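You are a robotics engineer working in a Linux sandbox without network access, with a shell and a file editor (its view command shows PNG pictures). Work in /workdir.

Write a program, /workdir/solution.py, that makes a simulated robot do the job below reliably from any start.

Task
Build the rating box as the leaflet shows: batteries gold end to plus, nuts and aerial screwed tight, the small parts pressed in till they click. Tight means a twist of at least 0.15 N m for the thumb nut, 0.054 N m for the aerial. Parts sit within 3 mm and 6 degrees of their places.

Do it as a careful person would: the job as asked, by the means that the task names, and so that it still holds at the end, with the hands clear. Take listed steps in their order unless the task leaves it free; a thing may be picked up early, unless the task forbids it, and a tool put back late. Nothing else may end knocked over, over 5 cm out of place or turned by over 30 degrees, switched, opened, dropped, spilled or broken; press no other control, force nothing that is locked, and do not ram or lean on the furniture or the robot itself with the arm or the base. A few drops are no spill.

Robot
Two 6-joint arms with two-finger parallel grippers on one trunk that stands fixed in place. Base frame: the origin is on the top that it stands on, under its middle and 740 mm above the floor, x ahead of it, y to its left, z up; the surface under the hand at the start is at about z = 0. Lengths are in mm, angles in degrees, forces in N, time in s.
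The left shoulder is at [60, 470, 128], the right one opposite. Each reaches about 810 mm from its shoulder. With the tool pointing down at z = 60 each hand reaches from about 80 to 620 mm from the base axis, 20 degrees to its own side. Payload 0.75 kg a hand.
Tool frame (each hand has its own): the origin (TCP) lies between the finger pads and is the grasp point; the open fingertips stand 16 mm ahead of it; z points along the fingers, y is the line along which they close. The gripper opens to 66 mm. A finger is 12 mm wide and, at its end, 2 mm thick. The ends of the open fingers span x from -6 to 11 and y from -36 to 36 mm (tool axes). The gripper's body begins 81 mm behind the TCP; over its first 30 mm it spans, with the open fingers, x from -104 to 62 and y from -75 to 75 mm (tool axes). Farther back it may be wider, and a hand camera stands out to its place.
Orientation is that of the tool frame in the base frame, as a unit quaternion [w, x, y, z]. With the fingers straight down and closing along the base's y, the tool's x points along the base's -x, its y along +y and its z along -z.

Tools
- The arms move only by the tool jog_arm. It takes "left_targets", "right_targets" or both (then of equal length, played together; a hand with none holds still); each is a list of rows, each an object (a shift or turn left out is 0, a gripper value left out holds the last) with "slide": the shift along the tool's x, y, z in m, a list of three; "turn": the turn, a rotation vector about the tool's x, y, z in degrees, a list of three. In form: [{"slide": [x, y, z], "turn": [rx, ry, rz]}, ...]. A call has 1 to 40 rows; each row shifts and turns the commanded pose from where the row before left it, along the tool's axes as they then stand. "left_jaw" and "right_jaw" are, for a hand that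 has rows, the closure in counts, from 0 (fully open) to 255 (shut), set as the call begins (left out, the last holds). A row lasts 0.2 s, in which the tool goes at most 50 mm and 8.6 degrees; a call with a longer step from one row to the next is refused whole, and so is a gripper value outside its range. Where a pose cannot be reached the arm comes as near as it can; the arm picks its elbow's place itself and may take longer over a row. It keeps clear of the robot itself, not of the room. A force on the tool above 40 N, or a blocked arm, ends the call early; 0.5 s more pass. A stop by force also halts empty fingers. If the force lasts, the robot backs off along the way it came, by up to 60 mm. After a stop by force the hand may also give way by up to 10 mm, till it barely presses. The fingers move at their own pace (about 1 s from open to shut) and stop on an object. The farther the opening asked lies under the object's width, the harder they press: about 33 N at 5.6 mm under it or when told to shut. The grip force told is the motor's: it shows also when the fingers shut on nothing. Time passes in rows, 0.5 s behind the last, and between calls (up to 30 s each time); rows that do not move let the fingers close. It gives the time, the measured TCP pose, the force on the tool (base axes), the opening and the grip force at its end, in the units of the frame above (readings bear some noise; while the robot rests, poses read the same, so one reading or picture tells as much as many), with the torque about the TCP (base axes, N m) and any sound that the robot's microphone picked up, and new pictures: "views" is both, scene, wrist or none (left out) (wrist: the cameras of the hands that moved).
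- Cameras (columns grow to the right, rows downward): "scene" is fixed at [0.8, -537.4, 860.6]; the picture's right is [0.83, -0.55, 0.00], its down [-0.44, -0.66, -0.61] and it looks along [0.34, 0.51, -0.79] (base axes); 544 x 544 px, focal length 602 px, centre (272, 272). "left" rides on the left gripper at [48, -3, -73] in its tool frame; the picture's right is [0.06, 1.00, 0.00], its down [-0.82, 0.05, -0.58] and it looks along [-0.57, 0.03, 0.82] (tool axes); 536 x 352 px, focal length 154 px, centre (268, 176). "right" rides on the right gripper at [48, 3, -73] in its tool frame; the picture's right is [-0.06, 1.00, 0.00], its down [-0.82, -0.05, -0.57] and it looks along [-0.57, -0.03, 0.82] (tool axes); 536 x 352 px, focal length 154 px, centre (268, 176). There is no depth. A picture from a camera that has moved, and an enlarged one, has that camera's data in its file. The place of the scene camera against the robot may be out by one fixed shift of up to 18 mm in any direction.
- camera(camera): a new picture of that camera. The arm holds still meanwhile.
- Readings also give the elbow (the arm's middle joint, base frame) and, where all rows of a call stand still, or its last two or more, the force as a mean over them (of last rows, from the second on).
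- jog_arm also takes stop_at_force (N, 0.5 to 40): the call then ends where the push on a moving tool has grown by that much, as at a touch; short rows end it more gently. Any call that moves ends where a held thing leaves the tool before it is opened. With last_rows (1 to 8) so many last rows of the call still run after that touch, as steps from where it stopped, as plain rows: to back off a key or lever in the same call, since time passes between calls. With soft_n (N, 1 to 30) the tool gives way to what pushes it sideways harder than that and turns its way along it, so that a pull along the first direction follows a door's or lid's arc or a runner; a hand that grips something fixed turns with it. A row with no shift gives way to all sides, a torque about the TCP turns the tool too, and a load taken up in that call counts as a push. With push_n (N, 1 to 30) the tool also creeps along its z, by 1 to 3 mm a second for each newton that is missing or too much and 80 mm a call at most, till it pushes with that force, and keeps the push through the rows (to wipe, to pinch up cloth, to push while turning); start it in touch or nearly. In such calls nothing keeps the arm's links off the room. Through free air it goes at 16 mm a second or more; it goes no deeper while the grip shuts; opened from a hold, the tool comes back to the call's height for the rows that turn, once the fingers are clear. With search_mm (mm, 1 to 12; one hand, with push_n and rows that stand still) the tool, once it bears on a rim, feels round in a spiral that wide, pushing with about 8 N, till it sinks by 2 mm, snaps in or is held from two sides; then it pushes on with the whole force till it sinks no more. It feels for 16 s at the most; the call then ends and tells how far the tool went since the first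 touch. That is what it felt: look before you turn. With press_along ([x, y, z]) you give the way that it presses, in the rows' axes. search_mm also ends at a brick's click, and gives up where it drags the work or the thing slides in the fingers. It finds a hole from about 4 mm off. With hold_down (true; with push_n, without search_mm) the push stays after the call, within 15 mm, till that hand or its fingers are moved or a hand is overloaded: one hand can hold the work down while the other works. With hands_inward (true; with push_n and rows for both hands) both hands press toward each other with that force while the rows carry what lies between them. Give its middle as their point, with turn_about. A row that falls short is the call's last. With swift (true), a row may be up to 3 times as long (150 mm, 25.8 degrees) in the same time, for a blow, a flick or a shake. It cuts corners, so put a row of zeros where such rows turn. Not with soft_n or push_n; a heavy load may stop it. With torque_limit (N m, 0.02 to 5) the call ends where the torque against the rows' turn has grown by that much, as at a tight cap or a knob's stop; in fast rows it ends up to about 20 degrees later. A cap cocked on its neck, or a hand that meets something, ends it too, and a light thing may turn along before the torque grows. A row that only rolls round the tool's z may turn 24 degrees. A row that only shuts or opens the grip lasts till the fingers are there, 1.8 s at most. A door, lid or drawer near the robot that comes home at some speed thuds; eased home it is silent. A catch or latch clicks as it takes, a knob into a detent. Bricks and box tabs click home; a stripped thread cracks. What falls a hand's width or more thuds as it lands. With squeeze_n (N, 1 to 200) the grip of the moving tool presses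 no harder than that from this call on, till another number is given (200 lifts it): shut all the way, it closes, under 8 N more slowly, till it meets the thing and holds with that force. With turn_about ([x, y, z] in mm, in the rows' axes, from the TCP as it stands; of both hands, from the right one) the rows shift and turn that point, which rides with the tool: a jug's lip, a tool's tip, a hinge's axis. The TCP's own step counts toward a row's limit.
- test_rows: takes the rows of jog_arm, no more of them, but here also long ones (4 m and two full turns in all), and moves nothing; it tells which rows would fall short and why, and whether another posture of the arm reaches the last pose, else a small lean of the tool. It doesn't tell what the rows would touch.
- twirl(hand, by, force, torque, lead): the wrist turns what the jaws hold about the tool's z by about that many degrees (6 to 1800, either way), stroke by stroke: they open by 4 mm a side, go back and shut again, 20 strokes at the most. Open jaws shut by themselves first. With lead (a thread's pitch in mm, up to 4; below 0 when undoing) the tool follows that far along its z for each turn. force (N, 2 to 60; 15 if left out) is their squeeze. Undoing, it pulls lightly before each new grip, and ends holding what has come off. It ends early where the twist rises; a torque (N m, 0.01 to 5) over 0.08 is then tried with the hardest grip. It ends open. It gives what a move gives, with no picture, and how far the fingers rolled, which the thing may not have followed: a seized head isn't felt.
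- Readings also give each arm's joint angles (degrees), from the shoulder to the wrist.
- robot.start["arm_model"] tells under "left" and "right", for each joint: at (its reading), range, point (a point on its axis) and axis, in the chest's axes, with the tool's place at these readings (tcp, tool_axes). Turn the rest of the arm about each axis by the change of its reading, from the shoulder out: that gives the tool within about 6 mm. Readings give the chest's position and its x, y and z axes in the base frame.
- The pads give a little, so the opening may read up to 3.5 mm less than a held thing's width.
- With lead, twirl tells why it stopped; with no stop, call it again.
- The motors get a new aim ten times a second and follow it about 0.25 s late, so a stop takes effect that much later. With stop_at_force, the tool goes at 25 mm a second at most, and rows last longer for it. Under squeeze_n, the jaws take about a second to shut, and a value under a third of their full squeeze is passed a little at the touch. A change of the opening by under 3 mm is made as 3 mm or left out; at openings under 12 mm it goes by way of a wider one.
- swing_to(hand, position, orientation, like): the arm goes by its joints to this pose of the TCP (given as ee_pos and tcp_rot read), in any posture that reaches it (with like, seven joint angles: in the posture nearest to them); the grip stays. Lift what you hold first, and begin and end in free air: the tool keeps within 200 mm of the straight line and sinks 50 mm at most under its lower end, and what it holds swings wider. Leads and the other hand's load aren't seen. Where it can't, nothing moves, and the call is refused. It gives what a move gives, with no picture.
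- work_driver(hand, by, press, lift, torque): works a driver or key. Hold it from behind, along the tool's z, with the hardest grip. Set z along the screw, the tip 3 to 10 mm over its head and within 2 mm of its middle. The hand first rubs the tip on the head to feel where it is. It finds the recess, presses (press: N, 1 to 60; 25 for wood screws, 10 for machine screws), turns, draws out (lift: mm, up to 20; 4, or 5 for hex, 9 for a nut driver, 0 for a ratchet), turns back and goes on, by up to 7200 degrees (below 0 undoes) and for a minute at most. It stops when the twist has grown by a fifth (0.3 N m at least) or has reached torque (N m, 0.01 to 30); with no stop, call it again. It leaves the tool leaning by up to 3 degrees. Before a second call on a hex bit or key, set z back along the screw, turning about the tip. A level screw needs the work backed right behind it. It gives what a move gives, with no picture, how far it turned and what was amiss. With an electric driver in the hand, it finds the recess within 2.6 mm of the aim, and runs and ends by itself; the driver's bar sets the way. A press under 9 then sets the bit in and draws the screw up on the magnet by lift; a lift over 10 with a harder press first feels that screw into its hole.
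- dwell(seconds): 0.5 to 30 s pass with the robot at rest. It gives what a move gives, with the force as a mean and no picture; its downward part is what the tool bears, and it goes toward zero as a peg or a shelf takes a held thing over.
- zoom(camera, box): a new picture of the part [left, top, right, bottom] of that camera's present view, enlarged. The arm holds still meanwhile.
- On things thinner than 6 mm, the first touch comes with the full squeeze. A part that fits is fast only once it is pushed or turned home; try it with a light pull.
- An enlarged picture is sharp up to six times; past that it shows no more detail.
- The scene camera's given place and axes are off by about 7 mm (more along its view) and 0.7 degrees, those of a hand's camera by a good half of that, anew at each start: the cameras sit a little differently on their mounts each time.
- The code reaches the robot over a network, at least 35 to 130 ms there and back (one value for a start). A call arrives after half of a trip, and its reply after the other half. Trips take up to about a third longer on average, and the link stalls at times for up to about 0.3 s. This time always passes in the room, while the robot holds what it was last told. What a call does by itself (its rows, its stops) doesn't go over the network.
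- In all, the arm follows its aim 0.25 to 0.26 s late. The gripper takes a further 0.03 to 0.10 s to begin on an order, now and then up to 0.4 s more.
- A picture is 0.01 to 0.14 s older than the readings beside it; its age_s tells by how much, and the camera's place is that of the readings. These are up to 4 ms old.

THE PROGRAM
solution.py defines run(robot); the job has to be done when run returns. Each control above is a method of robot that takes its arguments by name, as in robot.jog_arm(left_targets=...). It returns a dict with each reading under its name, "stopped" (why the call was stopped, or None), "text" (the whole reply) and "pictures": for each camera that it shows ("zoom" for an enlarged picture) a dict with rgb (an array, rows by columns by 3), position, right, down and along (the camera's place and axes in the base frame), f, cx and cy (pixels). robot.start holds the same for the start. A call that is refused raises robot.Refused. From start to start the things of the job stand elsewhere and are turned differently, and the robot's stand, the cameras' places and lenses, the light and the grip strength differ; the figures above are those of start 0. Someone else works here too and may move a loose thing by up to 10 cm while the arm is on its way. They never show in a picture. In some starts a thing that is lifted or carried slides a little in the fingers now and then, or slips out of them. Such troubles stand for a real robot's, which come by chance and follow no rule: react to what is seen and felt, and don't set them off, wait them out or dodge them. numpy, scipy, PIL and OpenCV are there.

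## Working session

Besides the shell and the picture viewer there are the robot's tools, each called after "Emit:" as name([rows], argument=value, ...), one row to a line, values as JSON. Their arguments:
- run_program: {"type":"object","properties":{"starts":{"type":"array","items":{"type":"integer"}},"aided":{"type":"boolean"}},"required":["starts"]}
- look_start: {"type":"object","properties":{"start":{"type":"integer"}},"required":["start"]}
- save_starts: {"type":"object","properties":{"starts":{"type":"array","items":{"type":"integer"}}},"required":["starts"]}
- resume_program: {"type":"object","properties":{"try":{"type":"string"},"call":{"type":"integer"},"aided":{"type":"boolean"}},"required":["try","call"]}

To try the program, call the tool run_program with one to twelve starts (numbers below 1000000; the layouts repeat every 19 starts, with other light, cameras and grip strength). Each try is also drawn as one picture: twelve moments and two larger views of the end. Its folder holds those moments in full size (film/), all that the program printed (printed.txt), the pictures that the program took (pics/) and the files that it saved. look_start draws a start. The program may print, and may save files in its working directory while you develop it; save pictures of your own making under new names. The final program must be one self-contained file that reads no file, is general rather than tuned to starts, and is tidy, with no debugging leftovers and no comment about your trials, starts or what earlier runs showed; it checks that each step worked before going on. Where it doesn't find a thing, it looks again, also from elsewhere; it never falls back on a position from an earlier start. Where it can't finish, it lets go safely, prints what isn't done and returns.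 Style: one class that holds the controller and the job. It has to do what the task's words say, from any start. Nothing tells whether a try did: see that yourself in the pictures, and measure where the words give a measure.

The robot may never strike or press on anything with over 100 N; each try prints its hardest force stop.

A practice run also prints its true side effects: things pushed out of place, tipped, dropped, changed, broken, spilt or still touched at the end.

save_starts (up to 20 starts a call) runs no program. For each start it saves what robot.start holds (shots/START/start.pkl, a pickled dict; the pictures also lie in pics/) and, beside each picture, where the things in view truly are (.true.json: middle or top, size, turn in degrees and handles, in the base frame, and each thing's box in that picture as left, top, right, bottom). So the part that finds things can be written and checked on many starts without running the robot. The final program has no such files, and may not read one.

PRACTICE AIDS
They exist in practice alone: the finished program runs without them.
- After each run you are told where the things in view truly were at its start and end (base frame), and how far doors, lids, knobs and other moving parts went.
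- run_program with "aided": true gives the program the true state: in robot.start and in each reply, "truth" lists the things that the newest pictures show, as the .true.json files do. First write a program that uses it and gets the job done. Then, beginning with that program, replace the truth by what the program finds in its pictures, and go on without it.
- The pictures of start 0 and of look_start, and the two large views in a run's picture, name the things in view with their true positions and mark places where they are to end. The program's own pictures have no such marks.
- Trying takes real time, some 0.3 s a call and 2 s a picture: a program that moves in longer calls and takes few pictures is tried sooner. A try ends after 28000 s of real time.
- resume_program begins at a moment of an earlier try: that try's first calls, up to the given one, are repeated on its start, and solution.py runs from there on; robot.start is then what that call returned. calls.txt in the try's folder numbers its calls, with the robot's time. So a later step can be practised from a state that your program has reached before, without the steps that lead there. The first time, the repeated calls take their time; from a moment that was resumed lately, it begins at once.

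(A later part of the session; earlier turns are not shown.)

Emit:
run_program(starts=[12,13,14,15,16,17,18,0,1,2,3,19], aided=true)

```text
start 12: the program ran to its end; ended at 2392 s after 1035 calls; force stops 0; side effects: none; picture: runs/051_start12/film.png
truly, at the start (base frame, mm): rating box chassis middle [354.0, 19.0, 33.0], turned -94.0 degrees; circuit board middle [182.0, 265.0, 22.0], turned -107.0 degrees; rating box hood middle [459.0, 56.0, 28.0], turned -89.0 degrees; battery middle [372.0, 340.0, 15.0], turned -104.0 degrees; battery middle [421.0, 328.0, 15.0], turned -104.0 degrees; radio module middle [323.0, 267.0, 8.0], turned 176.0 degrees; buzzer middle [208.0, 403.0, 8.0], turned -110.0 degrees; thumb nut middle [170.0, 57.0, 9.0], turned 75.0 degrees; thumb nut middle [243.0, 43.0, 9.0], turned -140.0 degrees; red push button middle [197.0, -128.0, 12.0], turned -40.0 degrees; orange push button middle [534.0, -307.0, 12.0], turned -98.0 degrees; yellow push button middle [452.0, -302.0, 12.0], turned -165.0 degrees; green push button middle [428.0, -200.0, 12.0], turned 46.0 degrees; blue push button middle [310.0, -309.0, 12.0], turned -169.0 degrees; volume knob middle [237.0, -338.0, 9.0], turned 46.0 degrees; lamp lens middle [246.0, -2.0, 10.0], turned 5.0 degrees
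truly, at the end (base frame, mm): rating box chassis middle [352.0, 18.0, 33.0], turned -95.0 degrees; circuit board middle [347.0, -43.0, 24.0], turned -95.0 degrees; rating box hood middle [352.0, 18.0, 37.0], turned -95.0 degrees; battery middle [356.0, 61.0, 21.0], turned -94.0 degrees; battery middle [361.0, 125.0, 21.0], turned -95.0 degrees; radio module middle [349.0, -18.0, 31.0], turned 86.0 degrees; buzzer middle [344.0, -71.0, 31.0], turned -146.0 degrees; thumb nut middle [340.0, -134.0, 62.0], turned -23.0 degrees; thumb nut middle [364.0, 169.0, 62.0], turned 50.0 degrees; red push button middle [362.0, 92.0, 54.0], turned -46.0 degrees; orange push button middle [359.0, 57.0, 54.0], turned 137.0 degrees; yellow push button middle [356.0, 22.0, 54.0], turned -125.0 degrees; green push button middle [353.0, -13.0, 54.0], turned 70.0 degrees; blue push button middle [350.0, -48.0, 54.0], turned -128.0 degrees; volume knob middle [365.0, 130.0, 62.0], turned 143.0 degrees; lamp lens middle [348.0, -80.0, 58.0], turned 140.0 degrees
battery: dropped
buzzer: dropped
nut: dropped
orange: dropped
knob: dropped
aerial: dropped
aerial: no hand can bring the aerial to its place
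aerial: no hand can bring the aerial to its place
aerial: no hand can bring the aerial to its place
aerial: no hand can bring the aerial to its place
aerial: no hand can bring the aerial to its place
The rating box is built.

start 13: the program ran to its end; ended at 2668 s after 1201 calls; force stops 1, the hardest at 45 N; side effects: none; picture: runs/051_start13/film.png
truly, at the start (base frame, mm): rating box chassis middle [273.0, 67.0, 33.0], turned -91.0 degrees; circuit board middle [192.0, 282.0, 22.0], turned -94.0 degrees; rating box hood middle [414.0, -116.0, 28.0], turned 98.0 degrees; battery middle [364.0, 313.0, 15.0], turned -84.0 degrees; battery middle [414.0, 317.0, 15.0], turned -84.0 degrees; radio module middle [132.0, -113.0, 8.0], turned 94.0 degrees; buzzer middle [199.0, -122.0, 8.0], turned 164.0 degrees; thumb nut middle [171.0, 46.0, 9.0], turned 106.0 degrees; thumb nut middle [99.0, -180.0, 9.0], turned -36.0 degrees; red push button middle [191.0, -16.0, 12.0], turned -104.0 degrees; orange push button middle [289.0, -273.0, 12.0], turned -14.0 degrees; yellow push button middle [299.0, -215.0, 12.0], turned 173.0 degrees; green push button middle [427.0, 94.0, 12.0], turned 147.0 degrees; blue push button middle [216.0, -298.0, 12.0], turned 29.0 degrees; volume knob middle [203.0, 150.0, 9.0], turned -162.0 degrees; lamp lens middle [351.0, -50.0, 10.0], turned 2.0 degrees
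truly, at the end (base frame, mm): rating box chassis middle [270.0, 65.0, 33.0], turned -92.0 degrees; rating box hood middle [270.0, 65.0, 37.0], turned -91.0 degrees; battery middle [273.0, 173.0, 21.0], turned -92.0 degrees; battery middle [271.0, 109.0, 21.0], turned -92.0 degrees; buzzer middle [268.0, -23.0, 31.0], turned 155.0 degrees; thumb nut middle [274.0, 217.0, 62.0], turned 16.0 degrees; thumb nut middle [266.0, -87.0, 62.0], turned -113.0 degrees; red push button middle [276.0, 139.0, 54.0], turned -165.0 degrees; orange push button middle [275.0, 104.0, 54.0], turned -43.0 degrees; yellow push button middle [274.0, 69.0, 54.0], turned 101.0 degrees; green push button middle [273.0, 34.0, 54.0], turned -128.0 degrees; blue push button middle [272.0, -1.0, 54.0], turned 59.0 degrees; volume knob middle [277.0, 178.0, 62.0], turned -31.0 degrees; lamp lens middle [286.0, -177.0, 10.0], turned -4.0 degrees; aerial middle [271.0, -57.0, 90.0], turned -164.0 degrees; board rest middle [192.0, 282.0, 9.0], turned -94.0 degrees
battery: dropped
radio: dropped
nut: dropped
yellow: dropped
lens: dropped
lens: the lens is nowhere to be seen
lens: the lens is nowhere to be seen
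lens: the lens is nowhere to be seen
lens: the lens is nowhere to be seen
lens: the left arm was stopped: stopped in row 22 (left hand): the force on the tool passed its limit at 45 N (the readings are from after the stop); the commanded pose is now the measured one
The rating box is built.

start 14: the program ran to its end; ended at 200 s after 112 calls; force stops 0; side effects: none; picture: runs/051_start14/film.png
truly, at the start (base frame, mm): rating box chassis middle [362.0, 137.0, 33.0], turned -88.0 degrees; circuit board middle [207.0, 428.0, 22.0], turned -95.0 degrees; rating box hood middle [485.0, 165.0, 28.0], turned 89.0 degrees; battery middle [426.0, 419.0, 15.0], turned -119.0 degrees; battery middle [470.0, 395.0, 15.0], turned -119.0 degrees; radio module middle [191.0, 107.0, 8.0], turned 126.0 degrees; buzzer middle [109.0, 41.0, 8.0], turned -12.0 degrees; thumb nut middle [85.0, 182.0, 9.0], turned -146.0 degrees; thumb nut middle [250.0, 17.0, 9.0], turned -140.0 degrees; red push button middle [208.0, -289.0, 12.0], turned -73.0 degrees; orange push button middle [384.0, -112.0, 12.0], turned 6.0 degrees; yellow push button middle [538.0, -166.0, 12.0], turned -146.0 degrees; green push button middle [466.0, -160.0, 12.0], turned -98.0 degrees; blue push button middle [326.0, -80.0, 12.0], turned 165.0 degrees; volume knob middle [105.0, -61.0, 9.0], turned 140.0 degrees; lamp lens middle [273.0, -51.0, 10.0], turned 105.0 degrees
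truly, at the end (base frame, mm): rating box chassis middle [362.0, 137.0, 33.0], turned -88.0 degrees; circuit board middle [207.0, 428.0, 22.0], turned -95.0 degrees; rating box hood middle [485.0, 165.0, 28.0], turned 89.0 degrees; battery middle [358.0, 245.0, 21.0], turned -88.0 degrees; battery middle [361.0, 181.0, 21.0], turned -88.0 degrees; radio module middle [191.0, 107.0, 8.0], turned 126.0 degrees; buzzer middle [109.0, 41.0, 8.0], turned -12.0 degrees; thumb nut middle [85.0, 182.0, 9.0], turned -146.0 degrees; thumb nut middle [250.0, 17.0, 9.0], turned -140.0 degrees; red push button middle [208.0, -289.0, 12.0], turned -73.0 degrees; orange push button middle [384.0, -112.0, 12.0], turned 6.0 degrees; yellow push button middle [538.0, -166.0, 12.0], turned -146.0 degrees; green push button middle [466.0, -160.0, 12.0], turned -98.0 degrees; blue push button middle [326.0, -80.0, 12.0], turned 165.0 degrees; volume knob middle [105.0, -61.0, 9.0], turned 140.0 degrees; lamp lens middle [273.0, -51.0, 10.0], turned 105.0 degrees
battery: dropped
board: no hand can bring the board to its place
board: no hand can bring the board to its place
board: no hand can bring the board to its place
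board: no hand can bring the board to its place
board: no hand can bring the board to its place

start 15: the program ran to its end; ended at 3202 s after 1580 calls; force stops 0; side effects: none; picture: runs/051_start15/film.png
truly, at the start (base frame, mm): rating box chassis middle [340.0, -32.0, 33.0], turned 92.0 degrees; circuit board middle [247.0, 323.0, 22.0], turned -69.0 degrees; rating box hood middle [440.0, 70.0, 28.0], turned -90.0 degrees; battery middle [326.0, 287.0, 15.0], turned -95.0 degrees; battery middle [375.0, 283.0, 15.0], turned -95.0 degrees; radio module middle [474.0, 340.0, 8.0], turned 121.0 degrees; buzzer middle [497.0, 38.0, 8.0], turned -8.0 degrees; thumb nut middle [90.0, -51.0, 9.0], turned 145.0 degrees; thumb nut middle [139.0, 268.0, 9.0], turned -11.0 degrees; red push button middle [504.0, -170.0, 12.0], turned -60.0 degrees; orange push button middle [259.0, -126.0, 12.0], turned -83.0 degrees; yellow push button middle [149.0, -157.0, 12.0], turned 68.0 degrees; green push button middle [394.0, -284.0, 12.0], turned -178.0 degrees; blue push button middle [206.0, 15.0, 12.0], turned 53.0 degrees; volume knob middle [153.0, -300.0, 9.0], turned -134.0 degrees; lamp lens middle [217.0, 113.0, 10.0], turned 177.0 degrees
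truly, at the end (base frame, mm): rating box chassis middle [337.0, -38.0, 33.0], turned 91.0 degrees; circuit board middle [336.0, 23.0, 24.0], turned 91.0 degrees; rating box hood middle [337.0, -37.0, 37.0], turned 91.0 degrees; battery middle [283.0, 289.0, 7.0], turned -95.0 degrees; battery middle [338.0, -145.0, 21.0], turned 91.0 degrees; buzzer middle [497.0, 38.0, 8.0], turned -8.0 degrees; thumb nut middle [339.0, -190.0, 62.0], turned 164.0 degrees; thumb nut middle [335.0, 114.0, 62.0], turned 130.0 degrees; red push button middle [334.0, -111.0, 54.0], turned -162.0 degrees; orange push button middle [334.0, -76.0, 54.0], turned -7.0 degrees; yellow push button middle [333.0, -41.0, 54.0], turned 69.0 degrees; green push button middle [333.0, -6.0, 54.0], turned -133.0 degrees; blue push button middle [333.0, 29.0, 54.0], turned 49.0 degrees; volume knob middle [335.0, -150.0, 62.0], turned -134.0 degrees; lamp lens middle [56.0, -14.0, 10.0], turned 177.0 degrees; aerial middle [332.0, 85.0, 90.0], turned 107.0 degrees
battery: dropped
battery: the battery is nowhere to be seen
battery: the battery is nowhere to be seen
battery: the battery is nowhere to be seen
battery: the battery is nowhere to be seen
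battery: the battery is nowhere to be seen
buzzer: the buzzer is not where it was
buzzer: no hand can bring the buzzer to its place
buzzer: no hand can bring the buzzer to its place
buzzer: no hand can bring the buzzer to its place
buzzer: no hand can bring the buzzer to its place
nut: the nut did not stay in its place
nut: the nut did not stay in its place
nut: dropped
nut: the nut did not stay in its place
red: dropped
lens: dropped
lens: no hand can bring the lens to its place
lens: no hand can bring the lens to its place
lens: no hand can bring the lens to its place
lens: no hand can bring the lens to its place
lens: no hand can bring the lens to its place
The rating box is built.

start 16: the program ran to its end; ended at 2483 s after 1206 calls; force stops 0; side effects: none; picture: runs/051_start16/film.png
truly, at the start (base frame, mm): rating box chassis middle [265.0, 20.0, 33.0], turned -90.0 degrees; circuit board middle [167.0, 269.0, 22.0], turned -61.0 degrees; rating box hood middle [379.0, -244.0, 28.0], turned 91.0 degrees; battery middle [399.0, 282.0, 15.0], turned -68.0 degrees; battery middle [446.0, 300.0, 15.0], turned -68.0 degrees; radio module middle [362.0, -20.0, 8.0], turned -154.0 degrees; buzzer middle [274.0, 296.0, 8.0], turned -129.0 degrees; thumb nut middle [194.0, 27.0, 9.0], turned 48.0 degrees; thumb nut middle [185.0, -101.0, 9.0], turned -171.0 degrees; red push button middle [111.0, -239.0, 12.0], turned 150.0 degrees; orange push button middle [273.0, -309.0, 12.0], turned -16.0 degrees; yellow push button middle [166.0, -260.0, 12.0], turned -116.0 degrees; green push button middle [304.0, -244.0, 12.0], turned 48.0 degrees; blue push button middle [205.0, -190.0, 12.0], turned -49.0 degrees; volume knob middle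 [427.0, 84.0, 9.0], turned 142.0 degrees; lamp lens middle [146.0, -9.0, 10.0], turned -58.0 degrees
truly, at the end (base frame, mm): rating box chassis middle [262.0, 20.0, 33.0], turned -90.0 degrees; rating box hood middle [262.0, 21.0, 37.0], turned -90.0 degrees; battery middle [262.0, 128.0, 21.0], turned -90.0 degrees; battery middle [262.0, 64.0, 21.0], turned -90.0 degrees; radio module middle [262.0, -17.0, 32.0], turned 91.0 degrees; buzzer middle [263.0, -68.0, 31.0], turned -23.0 degrees; thumb nut middle [262.0, 172.0, 62.0], turned -22.0 degrees; thumb nut middle [262.0, -132.0, 62.0], turned 169.0 degrees; red push button middle [266.0, 95.0, 54.0], turned 45.0 degrees; orange push button middle [266.0, 60.0, 54.0], turned -15.0 degrees; yellow push button middle [266.0, 25.0, 54.0], turned -99.0 degrees; green push button middle [266.0, -10.0, 54.0], turned 79.0 degrees; blue push button middle [-64.0, -303.0, 14.0], turned -16.0 degrees; volume knob middle [266.0, 134.0, 62.0], turned 142.0 degrees; lamp lens middle [266.0, -77.0, 58.0], turned 144.0 degrees; aerial middle [266.0, -101.0, 90.0], turned 49.0 degrees
radio: dropped
radio: the radio does not sit right
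buzzer: dropped
nut: dropped
blue: dropped
blue: the blue is nowhere to be seen
blue: the blue is nowhere to be seen
blue: the blue is nowhere to be seen
blue: the blue is nowhere to be seen
blue: the blue is nowhere to be seen
knob: dropped
aerial: dropped
The rating box is built.

start 17: the program ran to its end; ended at 728 s after 349 calls; force stops 0; side effects: none; picture: runs/051_start17/film.png
truly, at the start (base frame, mm): rating box chassis middle [359.0, 139.0, 33.0], turned -101.0 degrees; circuit board middle [275.0, 411.0, 22.0], turned -77.0 degrees; rating box hood middle [480.0, 79.0, 28.0], turned -90.0 degrees; battery middle [391.0, 404.0, 15.0], turned -83.0 degrees; battery middle [440.0, 410.0, 15.0], turned -83.0 degrees; buzzer middle [296.0, 509.0, 8.0], turned 62.0 degrees; thumb nut middle [202.0, -117.0, 9.0], turned 92.0 degrees; thumb nut middle [338.0, 378.0, 9.0], turned -90.0 degrees; red push button middle [188.0, -328.0, 12.0], turned -113.0 degrees; orange push button middle [561.0, -127.0, 12.0], turned -121.0 degrees; yellow push button middle [247.0, -236.0, 12.0], turned 115.0 degrees; green push button middle [395.0, -293.0, 12.0], turned 128.0 degrees; blue push button middle [180.0, -47.0, 12.0], turned 79.0 degrees; volume knob middle [271.0, -162.0, 9.0], turned 141.0 degrees; lamp lens middle [247.0, 86.0, 10.0], turned -68.0 degrees; aerial middle [333.0, -141.0, 42.0], turned 177.0 degrees
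truly, at the end (base frame, mm): rating box chassis middle [359.0, 139.0, 33.0], turned -101.0 degrees; circuit board middle [349.0, 80.0, 24.0], turned -101.0 degrees; rating box hood middle [479.0, 80.0, 28.0], turned -91.0 degrees; battery middle [379.0, 245.0, 21.0], turned -100.0 degrees; battery middle [367.0, 183.0, 21.0], turned -101.0 degrees; radio module middle [353.0, 103.0, 31.0], turned 79.0 degrees; buzzer middle [343.0, 52.0, 31.0], turned -12.0 degrees; thumb nut middle [202.0, -117.0, 9.0], turned 92.0 degrees; thumb nut middle [338.0, 378.0, 9.0], turned -90.0 degrees; red push button middle [188.0, -328.0, 12.0], turned -113.0 degrees; orange push button middle [561.0, -127.0, 12.0], turned -121.0 degrees; yellow push button middle [247.0, -236.0, 12.0], turned 115.0 degrees; green push button middle [395.0, -293.0, 12.0], turned 128.0 degrees; blue push button middle [180.0, -47.0, 12.0], turned 79.0 degrees; volume knob middle [271.0, -162.0, 9.0], turned 141.0 degrees; lamp lens middle [247.0, 86.0, 10.0], turned -68.0 degrees
battery: dropped
radio: dropped
hood: the left arm was stopped: stopped in row 6 (left hand): the held thing left the tool; the commanded pose is now the measured one
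Giving up: the hood slipped out of the fingers
Not fitted: hood, nut, nut, red, orange, yellow, green, blue, knob, lens, aerial.

start 18: the program ran to its end; ended at 836 s after 375 calls; force stops 0; side effects: none; picture: runs/051_start18/film.png
truly, at the start (base frame, mm): rating box chassis middle [361.0, -28.0, 33.0], turned 97.0 degrees; circuit board middle [174.0, 254.0, 22.0], turned -88.0 degrees; rating box hood middle [481.0, 40.0, 28.0], turned -91.0 degrees; battery middle [461.0, 303.0, 15.0], turned -67.0 degrees; battery middle [507.0, 323.0, 15.0], turned -67.0 degrees; radio module middle [250.0, -88.0, 8.0], turned -166.0 degrees; buzzer middle [269.0, 313.0, 8.0], turned 88.0 degrees; thumb nut middle [335.0, 267.0, 9.0], turned 45.0 degrees; thumb nut middle [422.0, -248.0, 9.0], turned 172.0 degrees; red push button middle [540.0, -329.0, 12.0], turned -34.0 degrees; orange push button middle [92.0, -71.0, 12.0], turned -177.0 degrees; yellow push button middle [256.0, -324.0, 12.0], turned 149.0 degrees; green push button middle [490.0, -213.0, 12.0], turned -99.0 degrees; blue push button middle [165.0, 32.0, 12.0], turned 157.0 degrees; volume knob middle [131.0, -256.0, 9.0], turned -146.0 degrees; lamp lens middle [368.0, -466.0, 10.0], turned 179.0 degrees
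truly, at the end (base frame, mm): rating box chassis middle [361.0, -28.0, 33.0], turned 97.0 degrees; circuit board middle [354.0, 32.0, 24.0], turned 97.0 degrees; rating box hood middle [481.0, 40.0, 28.0], turned -91.0 degrees; battery middle [374.0, -135.0, 21.0], turned 97.0 degrees; battery middle [366.0, -71.0, 21.0], turned 97.0 degrees; radio module middle [357.0, 8.0, 31.0], turned 97.0 degrees; buzzer middle [351.0, 60.0, 31.0], turned -129.0 degrees; thumb nut middle [335.0, 267.0, 9.0], turned 45.0 degrees; thumb nut middle [422.0, -248.0, 9.0], turned 172.0 degrees; red push button middle [540.0, -329.0, 12.0], turned -34.0 degrees; orange push button middle [92.0, -71.0, 12.0], turned -177.0 degrees; yellow push button middle [256.0, -324.0, 12.0], turned 149.0 degrees; green push button middle [490.0, -213.0, 12.0], turned -99.0 degrees; blue push button middle [165.0, 32.0, 12.0], turned 157.0 degrees; volume knob middle [131.0, -256.0, 9.0], turned -146.0 degrees; lamp lens middle [368.0, -466.0, 10.0], turned 179.0 degrees
battery: the battery is not where it was
battery: the battery is not where it was
battery: the battery is not where it was
battery: dropped
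battery: the battery is not where it was
buzzer: dropped
hood: no hand can bring the hood to its place
hood: no hand can bring the hood to its place
hood: no hand can bring the hood to its place
hood: no hand can bring the hood to its place
hood: no hand can bring the hood to its place

start 0: the program ran to its end; ended at 233 s after 121 calls; force stops 0; side effects: none; picture: runs/051_start0/film.png
truly, at the start (base frame, mm): rating box chassis middle [363.0, 20.0, 33.0], turned -83.0 degrees; circuit board middle [309.0, 278.0, 22.0], turned -78.0 degrees; rating box hood middle [491.0, 26.0, 28.0], turned -88.0 degrees; battery middle [385.0, 309.0, 15.0], turned -77.0 degrees; battery middle [434.0, 320.0, 15.0], turned -77.0 degrees; radio module middle [129.0, 310.0, 8.0], turned -27.0 degrees; buzzer middle [198.0, 73.0, 8.0], turned -68.0 degrees; thumb nut middle [132.0, 98.0, 9.0], turned 162.0 degrees; thumb nut middle [186.0, 240.0, 9.0], turned -13.0 degrees; red push button middle [260.0, -108.0, 12.0], turned -95.0 degrees; orange push button middle [515.0, -377.0, 12.0], turned 170.0 degrees; yellow push button middle [415.0, -296.0, 12.0], turned 139.0 degrees; green push button middle [222.0, -285.0, 12.0], turned 146.0 degrees; blue push button middle [436.0, -383.0, 12.0], turned 160.0 degrees; volume knob middle [228.0, -176.0, 9.0], turned -62.0 degrees; lamp lens middle [249.0, 43.0, 10.0], turned -14.0 degrees
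truly, at the end (base frame, mm): rating box chassis middle [363.0, 20.0, 33.0], turned -83.0 degrees; circuit board middle [397.0, 172.0, 5.0], turned -87.0 degrees; rating box hood middle [491.0, 26.0, 28.0], turned -88.0 degrees; battery middle [349.0, 127.0, 21.0], turned -83.0 degrees; battery middle [357.0, 64.0, 21.0], turned -83.0 degrees; radio module middle [129.0, 310.0, 8.0], turned -27.0 degrees; buzzer middle [198.0, 73.0, 8.0], turned -68.0 degrees; thumb nut middle [132.0, 98.0, 9.0], turned 162.0 degrees; thumb nut middle [186.0, 240.0, 9.0], turned -13.0 degrees; red push button middle [260.0, -108.0, 12.0], turned -95.0 degrees; orange push button middle [515.0, -377.0, 12.0], turned 170.0 degrees; yellow push button middle [415.0, -296.0, 12.0], turned 139.0 degrees; green push button middle [222.0, -285.0, 12.0], turned 146.0 degrees; blue push button middle [436.0, -383.0, 12.0], turned 160.0 degrees; volume knob middle [228.0, -176.0, 9.0], turned -62.0 degrees; lamp lens middle [249.0, 43.0, 10.0], turned -14.0 degrees
board: dropped
board: no hand can bring the board to its place
board: no hand can bring the board to its place
board: no hand can bring the board to its place
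board: no hand can bring the board to its place
board: no hand can bring the board to its place

start 1: the program ran to its end; ended at 2314 s after 1028 calls; force stops 0; side effects: none; picture: runs/051_start1/film.png
truly, at the start (base frame, mm): rating box chassis middle [321.0, -67.0, 33.0], turned -92.0 degrees; circuit board middle [206.0, 241.0, 22.0], turned -110.0 degrees; rating box hood middle [423.0, -17.0, 28.0], turned -92.0 degrees; battery middle [361.0, 235.0, 15.0], turned -116.0 degrees; battery middle [406.0, 213.0, 15.0], turned -116.0 degrees; radio module middle [489.0, 126.0, 8.0], turned -164.0 degrees; buzzer middle [241.0, 7.0, 8.0], turned 63.0 degrees; thumb nut middle [87.0, -34.0, 9.0], turned -54.0 degrees; thumb nut middle [178.0, 0.0, 9.0], turned -150.0 degrees; red push button middle [247.0, -376.0, 12.0], turned 155.0 degrees; orange push button middle [189.0, -159.0, 12.0], turned 32.0 degrees; yellow push button middle [204.0, -102.0, 12.0], turned 133.0 degrees; green push button middle [348.0, -508.0, 12.0], turned 175.0 degrees; blue push button middle [468.0, -226.0, 12.0], turned -8.0 degrees; volume knob middle [418.0, -228.0, 9.0], turned -152.0 degrees; lamp lens middle [276.0, -475.0, 10.0], turned 166.0 degrees
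truly, at the end (base frame, mm): rating box chassis middle [317.0, -69.0, 33.0], turned -93.0 degrees; rating box hood middle [316.0, -69.0, 37.0], turned -93.0 degrees; battery middle [319.0, -25.0, 22.0], turned -93.0 degrees; battery middle [322.0, 39.0, 21.0], turned -93.0 degrees; radio module middle [315.0, -105.0, 31.0], turned -93.0 degrees; thumb nut middle [309.0, -221.0, 62.0], turned -42.0 degrees; thumb nut middle [324.0, 83.0, 62.0], turned 39.0 degrees; red push button middle [324.0, 4.0, 54.0], turned 111.0 degrees; orange push button middle [322.0, -31.0, 54.0], turned 30.0 degrees; yellow push button middle [320.0, -66.0, 54.0], turned 129.0 degrees; green push button middle [319.0, -101.0, 54.0], turned -108.0 degrees; blue push button middle [317.0, -136.0, 54.0], turned -85.0 degrees; volume knob middle [130.0, -145.0, 10.0], turned -30.0 degrees; lamp lens middle [315.0, -167.0, 58.0], turned 42.0 degrees; aerial middle [314.0, -191.0, 90.0], turned 143.0 degrees; aerial holder middle [212.0, -295.0, 6.0], turned -100.0 degrees
board: dropped
buzzer: dropped
nut: dropped
red: the red does not sit right
knob: dropped
knob: the knob is not where it was
knob: the knob is not where it was
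knob: the knob is not where it was
knob: the knob is not where it was
knob: the knob is not where it was
aerial: dropped
The rating box is built.

start 2: the program ran to its end; ended at 1888 s after 862 calls; force stops 0; side effects: none; picture: runs/051_start2/film.png
truly, at the start (base frame, mm): rating box chassis middle [296.0, 46.0, 33.0], turned 90.0 degrees; circuit board middle [232.0, 347.0, 22.0], turned -108.0 degrees; rating box hood middle [393.0, 8.0, 28.0], turned 89.0 degrees; battery middle [373.0, 258.0, 15.0], turned -94.0 degrees; battery middle [423.0, 255.0, 15.0], turned -94.0 degrees; radio module middle [356.0, 328.0, 8.0], turned 180.0 degrees; buzzer middle [468.0, 161.0, 8.0], turned 106.0 degrees; thumb nut middle [134.0, -181.0, 9.0], turned -107.0 degrees; thumb nut middle [282.0, -194.0, 9.0], turned -138.0 degrees; red push button middle [337.0, -233.0, 12.0], turned 146.0 degrees; orange push button middle [92.0, -297.0, 12.0], turned 159.0 degrees; yellow push button middle [410.0, -228.0, 12.0], turned 18.0 degrees; green push button middle [196.0, 2.0, 12.0], turned -51.0 degrees; blue push button middle [503.0, -268.0, 12.0], turned 147.0 degrees; volume knob middle [312.0, -350.0, 9.0], turned 124.0 degrees; lamp lens middle [226.0, -312.0, 10.0], turned 95.0 degrees
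truly, at the end (base frame, mm): rating box chassis middle [293.0, 45.0, 33.0], turned 90.0 degrees; circuit board middle [293.0, 106.0, 24.0], turned 90.0 degrees; rating box hood middle [292.0, 45.0, 37.0], turned 90.0 degrees; battery middle [293.0, -62.0, 21.0], turned 90.0 degrees; battery middle [293.0, 2.0, 21.0], turned 89.0 degrees; radio module middle [293.0, 82.0, 31.0], turned 90.0 degrees; buzzer middle [293.0, 134.0, 31.0], turned 36.0 degrees; thumb nut middle [293.0, 197.0, 62.0], turned 38.0 degrees; thumb nut middle [293.0, -107.0, 62.0], turned -164.0 degrees; red push button middle [288.0, -29.0, 54.0], turned -112.0 degrees; orange push button middle [288.0, 6.0, 54.0], turned 6.0 degrees; yellow push button middle [288.0, 41.0, 54.0], turned 78.0 degrees; green push button middle [288.0, 76.0, 54.0], turned -69.0 degrees; blue push button middle [289.0, 111.0, 55.0], turned -155.0 degrees; volume knob middle [288.0, -68.0, 62.0], turned 158.0 degrees; lamp lens middle [289.0, 143.0, 58.0], turned -120.0 degrees
board: dropped
radio: the radio is not where it was
hood: dropped
red: dropped
lens: dropped
lens: the lens is not where it was
The rating box is built.

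start 3: the program ran to its end; ended at 1053 s after 563 calls; force stops 0; side effects: none; picture: runs/051_start3/film.png
truly, at the start (base frame, mm): rating box chassis middle [315.0, 88.0, 33.0], turned -88.0 degrees; circuit board middle [178.0, 341.0, 22.0], turned -75.0 degrees; rating box hood middle [408.0, -7.0, 28.0], turned -92.0 degrees; battery middle [430.0, 322.0, 15.0], turned -77.0 degrees; battery middle [479.0, 334.0, 15.0], turned -77.0 degrees; radio module middle [266.0, 311.0, 8.0], turned 0.0 degrees; buzzer middle [258.0, -146.0, 8.0], turned -137.0 degrees; thumb nut middle [310.0, -130.0, 9.0], turned 48.0 degrees; thumb nut middle [160.0, 122.0, 9.0], turned 67.0 degrees; red push button middle [140.0, -239.0, 12.0], turned -126.0 degrees; orange push button middle [473.0, -240.0, 12.0], turned 63.0 degrees; yellow push button middle [385.0, -293.0, 12.0], turned 105.0 degrees; green push button middle [220.0, 68.0, 12.0], turned -22.0 degrees; blue push button middle [135.0, -46.0, 12.0], turned 28.0 degrees; volume knob middle [133.0, -169.0, 9.0], turned -47.0 degrees; lamp lens middle [149.0, 61.0, 10.0], turned 150.0 degrees
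truly, at the end (base frame, mm): rating box chassis middle [314.0, 88.0, 33.0], turned -88.0 degrees; circuit board middle [317.0, 27.0, 24.0], turned -87.0 degrees; rating box hood middle [479.0, 24.0, 28.0], turned -87.0 degrees; battery middle [310.0, 195.0, 21.0], turned -87.0 degrees; battery middle [313.0, 131.0, 21.0], turned -88.0 degrees; radio module middle [315.0, 51.0, 31.0], turned -87.0 degrees; buzzer middle [318.0, -1.0, 31.0], turned -110.0 degrees; thumb nut middle [310.0, -130.0, 9.0], turned 48.0 degrees; thumb nut middle [160.0, 122.0, 9.0], turned 67.0 degrees; red push button middle [140.0, -239.0, 12.0], turned -126.0 degrees; orange push button middle [473.0, -240.0, 12.0], turned 63.0 degrees; yellow push button middle [385.0, -293.0, 12.0], turned 105.0 degrees; green push button middle [220.0, 68.0, 12.0], turned -22.0 degrees; blue push button middle [135.0, -46.0, 12.0], turned 28.0 degrees; volume knob middle [133.0, -169.0, 9.0], turned -47.0 degrees; lamp lens middle [149.0, 61.0, 10.0], turned 150.0 degrees
radio: dropped
radio: the right camera does not show the radio
hood: dropped
hood: the hood is nowhere to be seen
hood: the hood is nowhere to be seen
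hood: the hood is nowhere to be seen
hood: the hood is nowhere to be seen
hood: the hood is nowhere to be seen

start 19: the program ran to its end; ended at 1981 s after 889 calls; force stops 0; side effects: none; picture: runs/051_start19/film.png
truly, at the start (base frame, mm): rating box chassis middle [363.0, 20.0, 33.0], turned -83.0 degrees; circuit board middle [309.0, 278.0, 22.0], turned -78.0 degrees; rating box hood middle [491.0, 26.0, 28.0], turned -88.0 degrees; battery middle [385.0, 309.0, 15.0], turned -77.0 degrees; battery middle [434.0, 320.0, 15.0], turned -77.0 degrees; radio module middle [129.0, 310.0, 8.0], turned -27.0 degrees; buzzer middle [198.0, 73.0, 8.0], turned -68.0 degrees; thumb nut middle [132.0, 98.0, 9.0], turned 162.0 degrees; thumb nut middle [186.0, 240.0, 9.0], turned -13.0 degrees; red push button middle [260.0, -108.0, 12.0], turned -95.0 degrees; orange push button middle [515.0, -377.0, 12.0], turned 170.0 degrees; yellow push button middle [415.0, -296.0, 12.0], turned 139.0 degrees; green push button middle [222.0, -285.0, 12.0], turned 146.0 degrees; blue push button middle [436.0, -383.0, 12.0], turned 160.0 degrees; volume knob middle [228.0, -176.0, 9.0], turned -62.0 degrees; lamp lens middle [249.0, 43.0, 10.0], turned -14.0 degrees
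truly, at the end (base frame, mm): rating box chassis middle [363.0, 20.0, 33.0], turned -83.0 degrees; circuit board middle [370.0, -40.0, 24.0], turned -83.0 degrees; rating box hood middle [363.0, 20.0, 38.0], turned -83.0 degrees; battery middle [349.0, 127.0, 21.0], turned -83.0 degrees; thumb nut middle [132.0, 98.0, 9.0], turned 162.0 degrees; thumb nut middle [280.0, 188.0, 11.0], turned -54.0 degrees; red push button middle [358.0, 94.0, 54.0], turned -87.0 degrees; orange push button middle [362.0, 59.0, 54.0], turned -154.0 degrees; yellow push button middle [366.0, 24.0, 54.0], turned 146.0 degrees; green push button middle [371.0, -10.0, 54.0], turned 96.0 degrees; blue push button middle [375.0, -45.0, 54.0], turned -133.0 degrees; volume knob middle [353.0, 132.0, 62.0], turned 4.0 degrees; lamp lens middle [283.0, 130.0, 8.0], turned 97.0 degrees; aerial middle [382.0, -101.0, 91.0], turned 88.0 degrees; board rest middle [313.0, 279.0, 9.0], turned -76.0 degrees; cell cradle middle [409.0, 315.0, 5.0], turned -77.0 degrees
battery: dropped
board: dropped
radio: the radio slipped out of the fingers
hood: dropped
nut: dropped
nut: the nut is not where it was
nut: the nut is not where it was
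nut: the nut is not where it was
nut: the nut is not where it was
nut: the nut is not where it was
nut: the nut is not where it was
nut: the nut is not where it was
nut: the nut is not where it was
nut: the nut is not where it was
nut: the nut is not where it was
lens: dropped
lens: the lens is not where it was
lens: the lens is not where it was
lens: the lens is not where it was
lens: the lens is not where it was
lens: the lens is not where it was
The rating box is built.
```

```bash
cd /workdir && ls && wc -l src/*.py box.py && cat solution.py && cat lg.sh && ls runs | tail -30
```

```text
__pycache__
ba.pkl
ba.py
box.py
build.sh
c1.pkl
c2.pkl
dev
dev.py
fit0.py
geo0.py
harness.py
kd.pkl
kin.py
lg.sh
lib0.py
mont.py
pics
runs
shots
solution.py
src
src_bak5
src_bak6
start0
t1.py
t2.py
t3.py
t4.py
t5.py
t6.py
v
   198 src/a_head.py
   348 src/b_shapes.py
   293 src/c_vision.py
   305 src/d_class.py
   174 src/e_motion.py
   183 src/f_survey.py
   114 src/g_plan.py
   403 src/h_handle.py
    92 src/i_job.py
  2110 box.py
  4220 total
import sys,os; sys.path[:0]=['/workdir/dev']
from devbox import *
def run(robot):
    n=int(os.getcwd().split('start')[-1])
    small=[0,1,3,4,6,7,8,9,10,11,12,13,14,15]
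    drops={12:[0,4,6,9,13,15],13:[1,3,7,10,14],14:[0,3,6,11,13,15],15:[1,4,7,8,14],16:[3,4,6,12,13,15],17:[0,3,7,9,14],18:[1,4,6,10,13,14],
           0:[2,3,7,14,15],1:[2,4,6,13,15],2:[2,5,8,14],3:[5,3,7,13,15],19:[0,2,5,6,14]}[n]
    go(robot,patience=4,skip=True,drops=drops)
#!/bin/bash
# usage: lg.sh RUN [from-step] [to-step] [-a]
f=$(ls -d /workdir/runs/$1*)/log.txt
awk -v a=${2:-0} -v b=${3:-99} -v all=$4 '$2=="STEP"{s=$3; on=1} (on||a==0)&&s>=a&&s<=b&&(all!=""||($0!~/ pic[0-9]+ .*True| settle |SAVED|REPLY None snap/)){print}' $f | sed 's/  */ /g; s/\[ /[/g; s/ \]/]/g' | cut -c1-190
042_start1
042_start2
042_start3
043_start0
044_start0
045_start0
046_start0
047_start0
048_start0
049_start0
050_start10
050_start11
050_start4
050_start5
050_start6
050_start7
050_start8
050_start9
051_start0
051_start1
051_start12
051_start13
051_start14
051_start15
051_start16
051_start17
051_start18
051_start19
051_start2
051_start3
```

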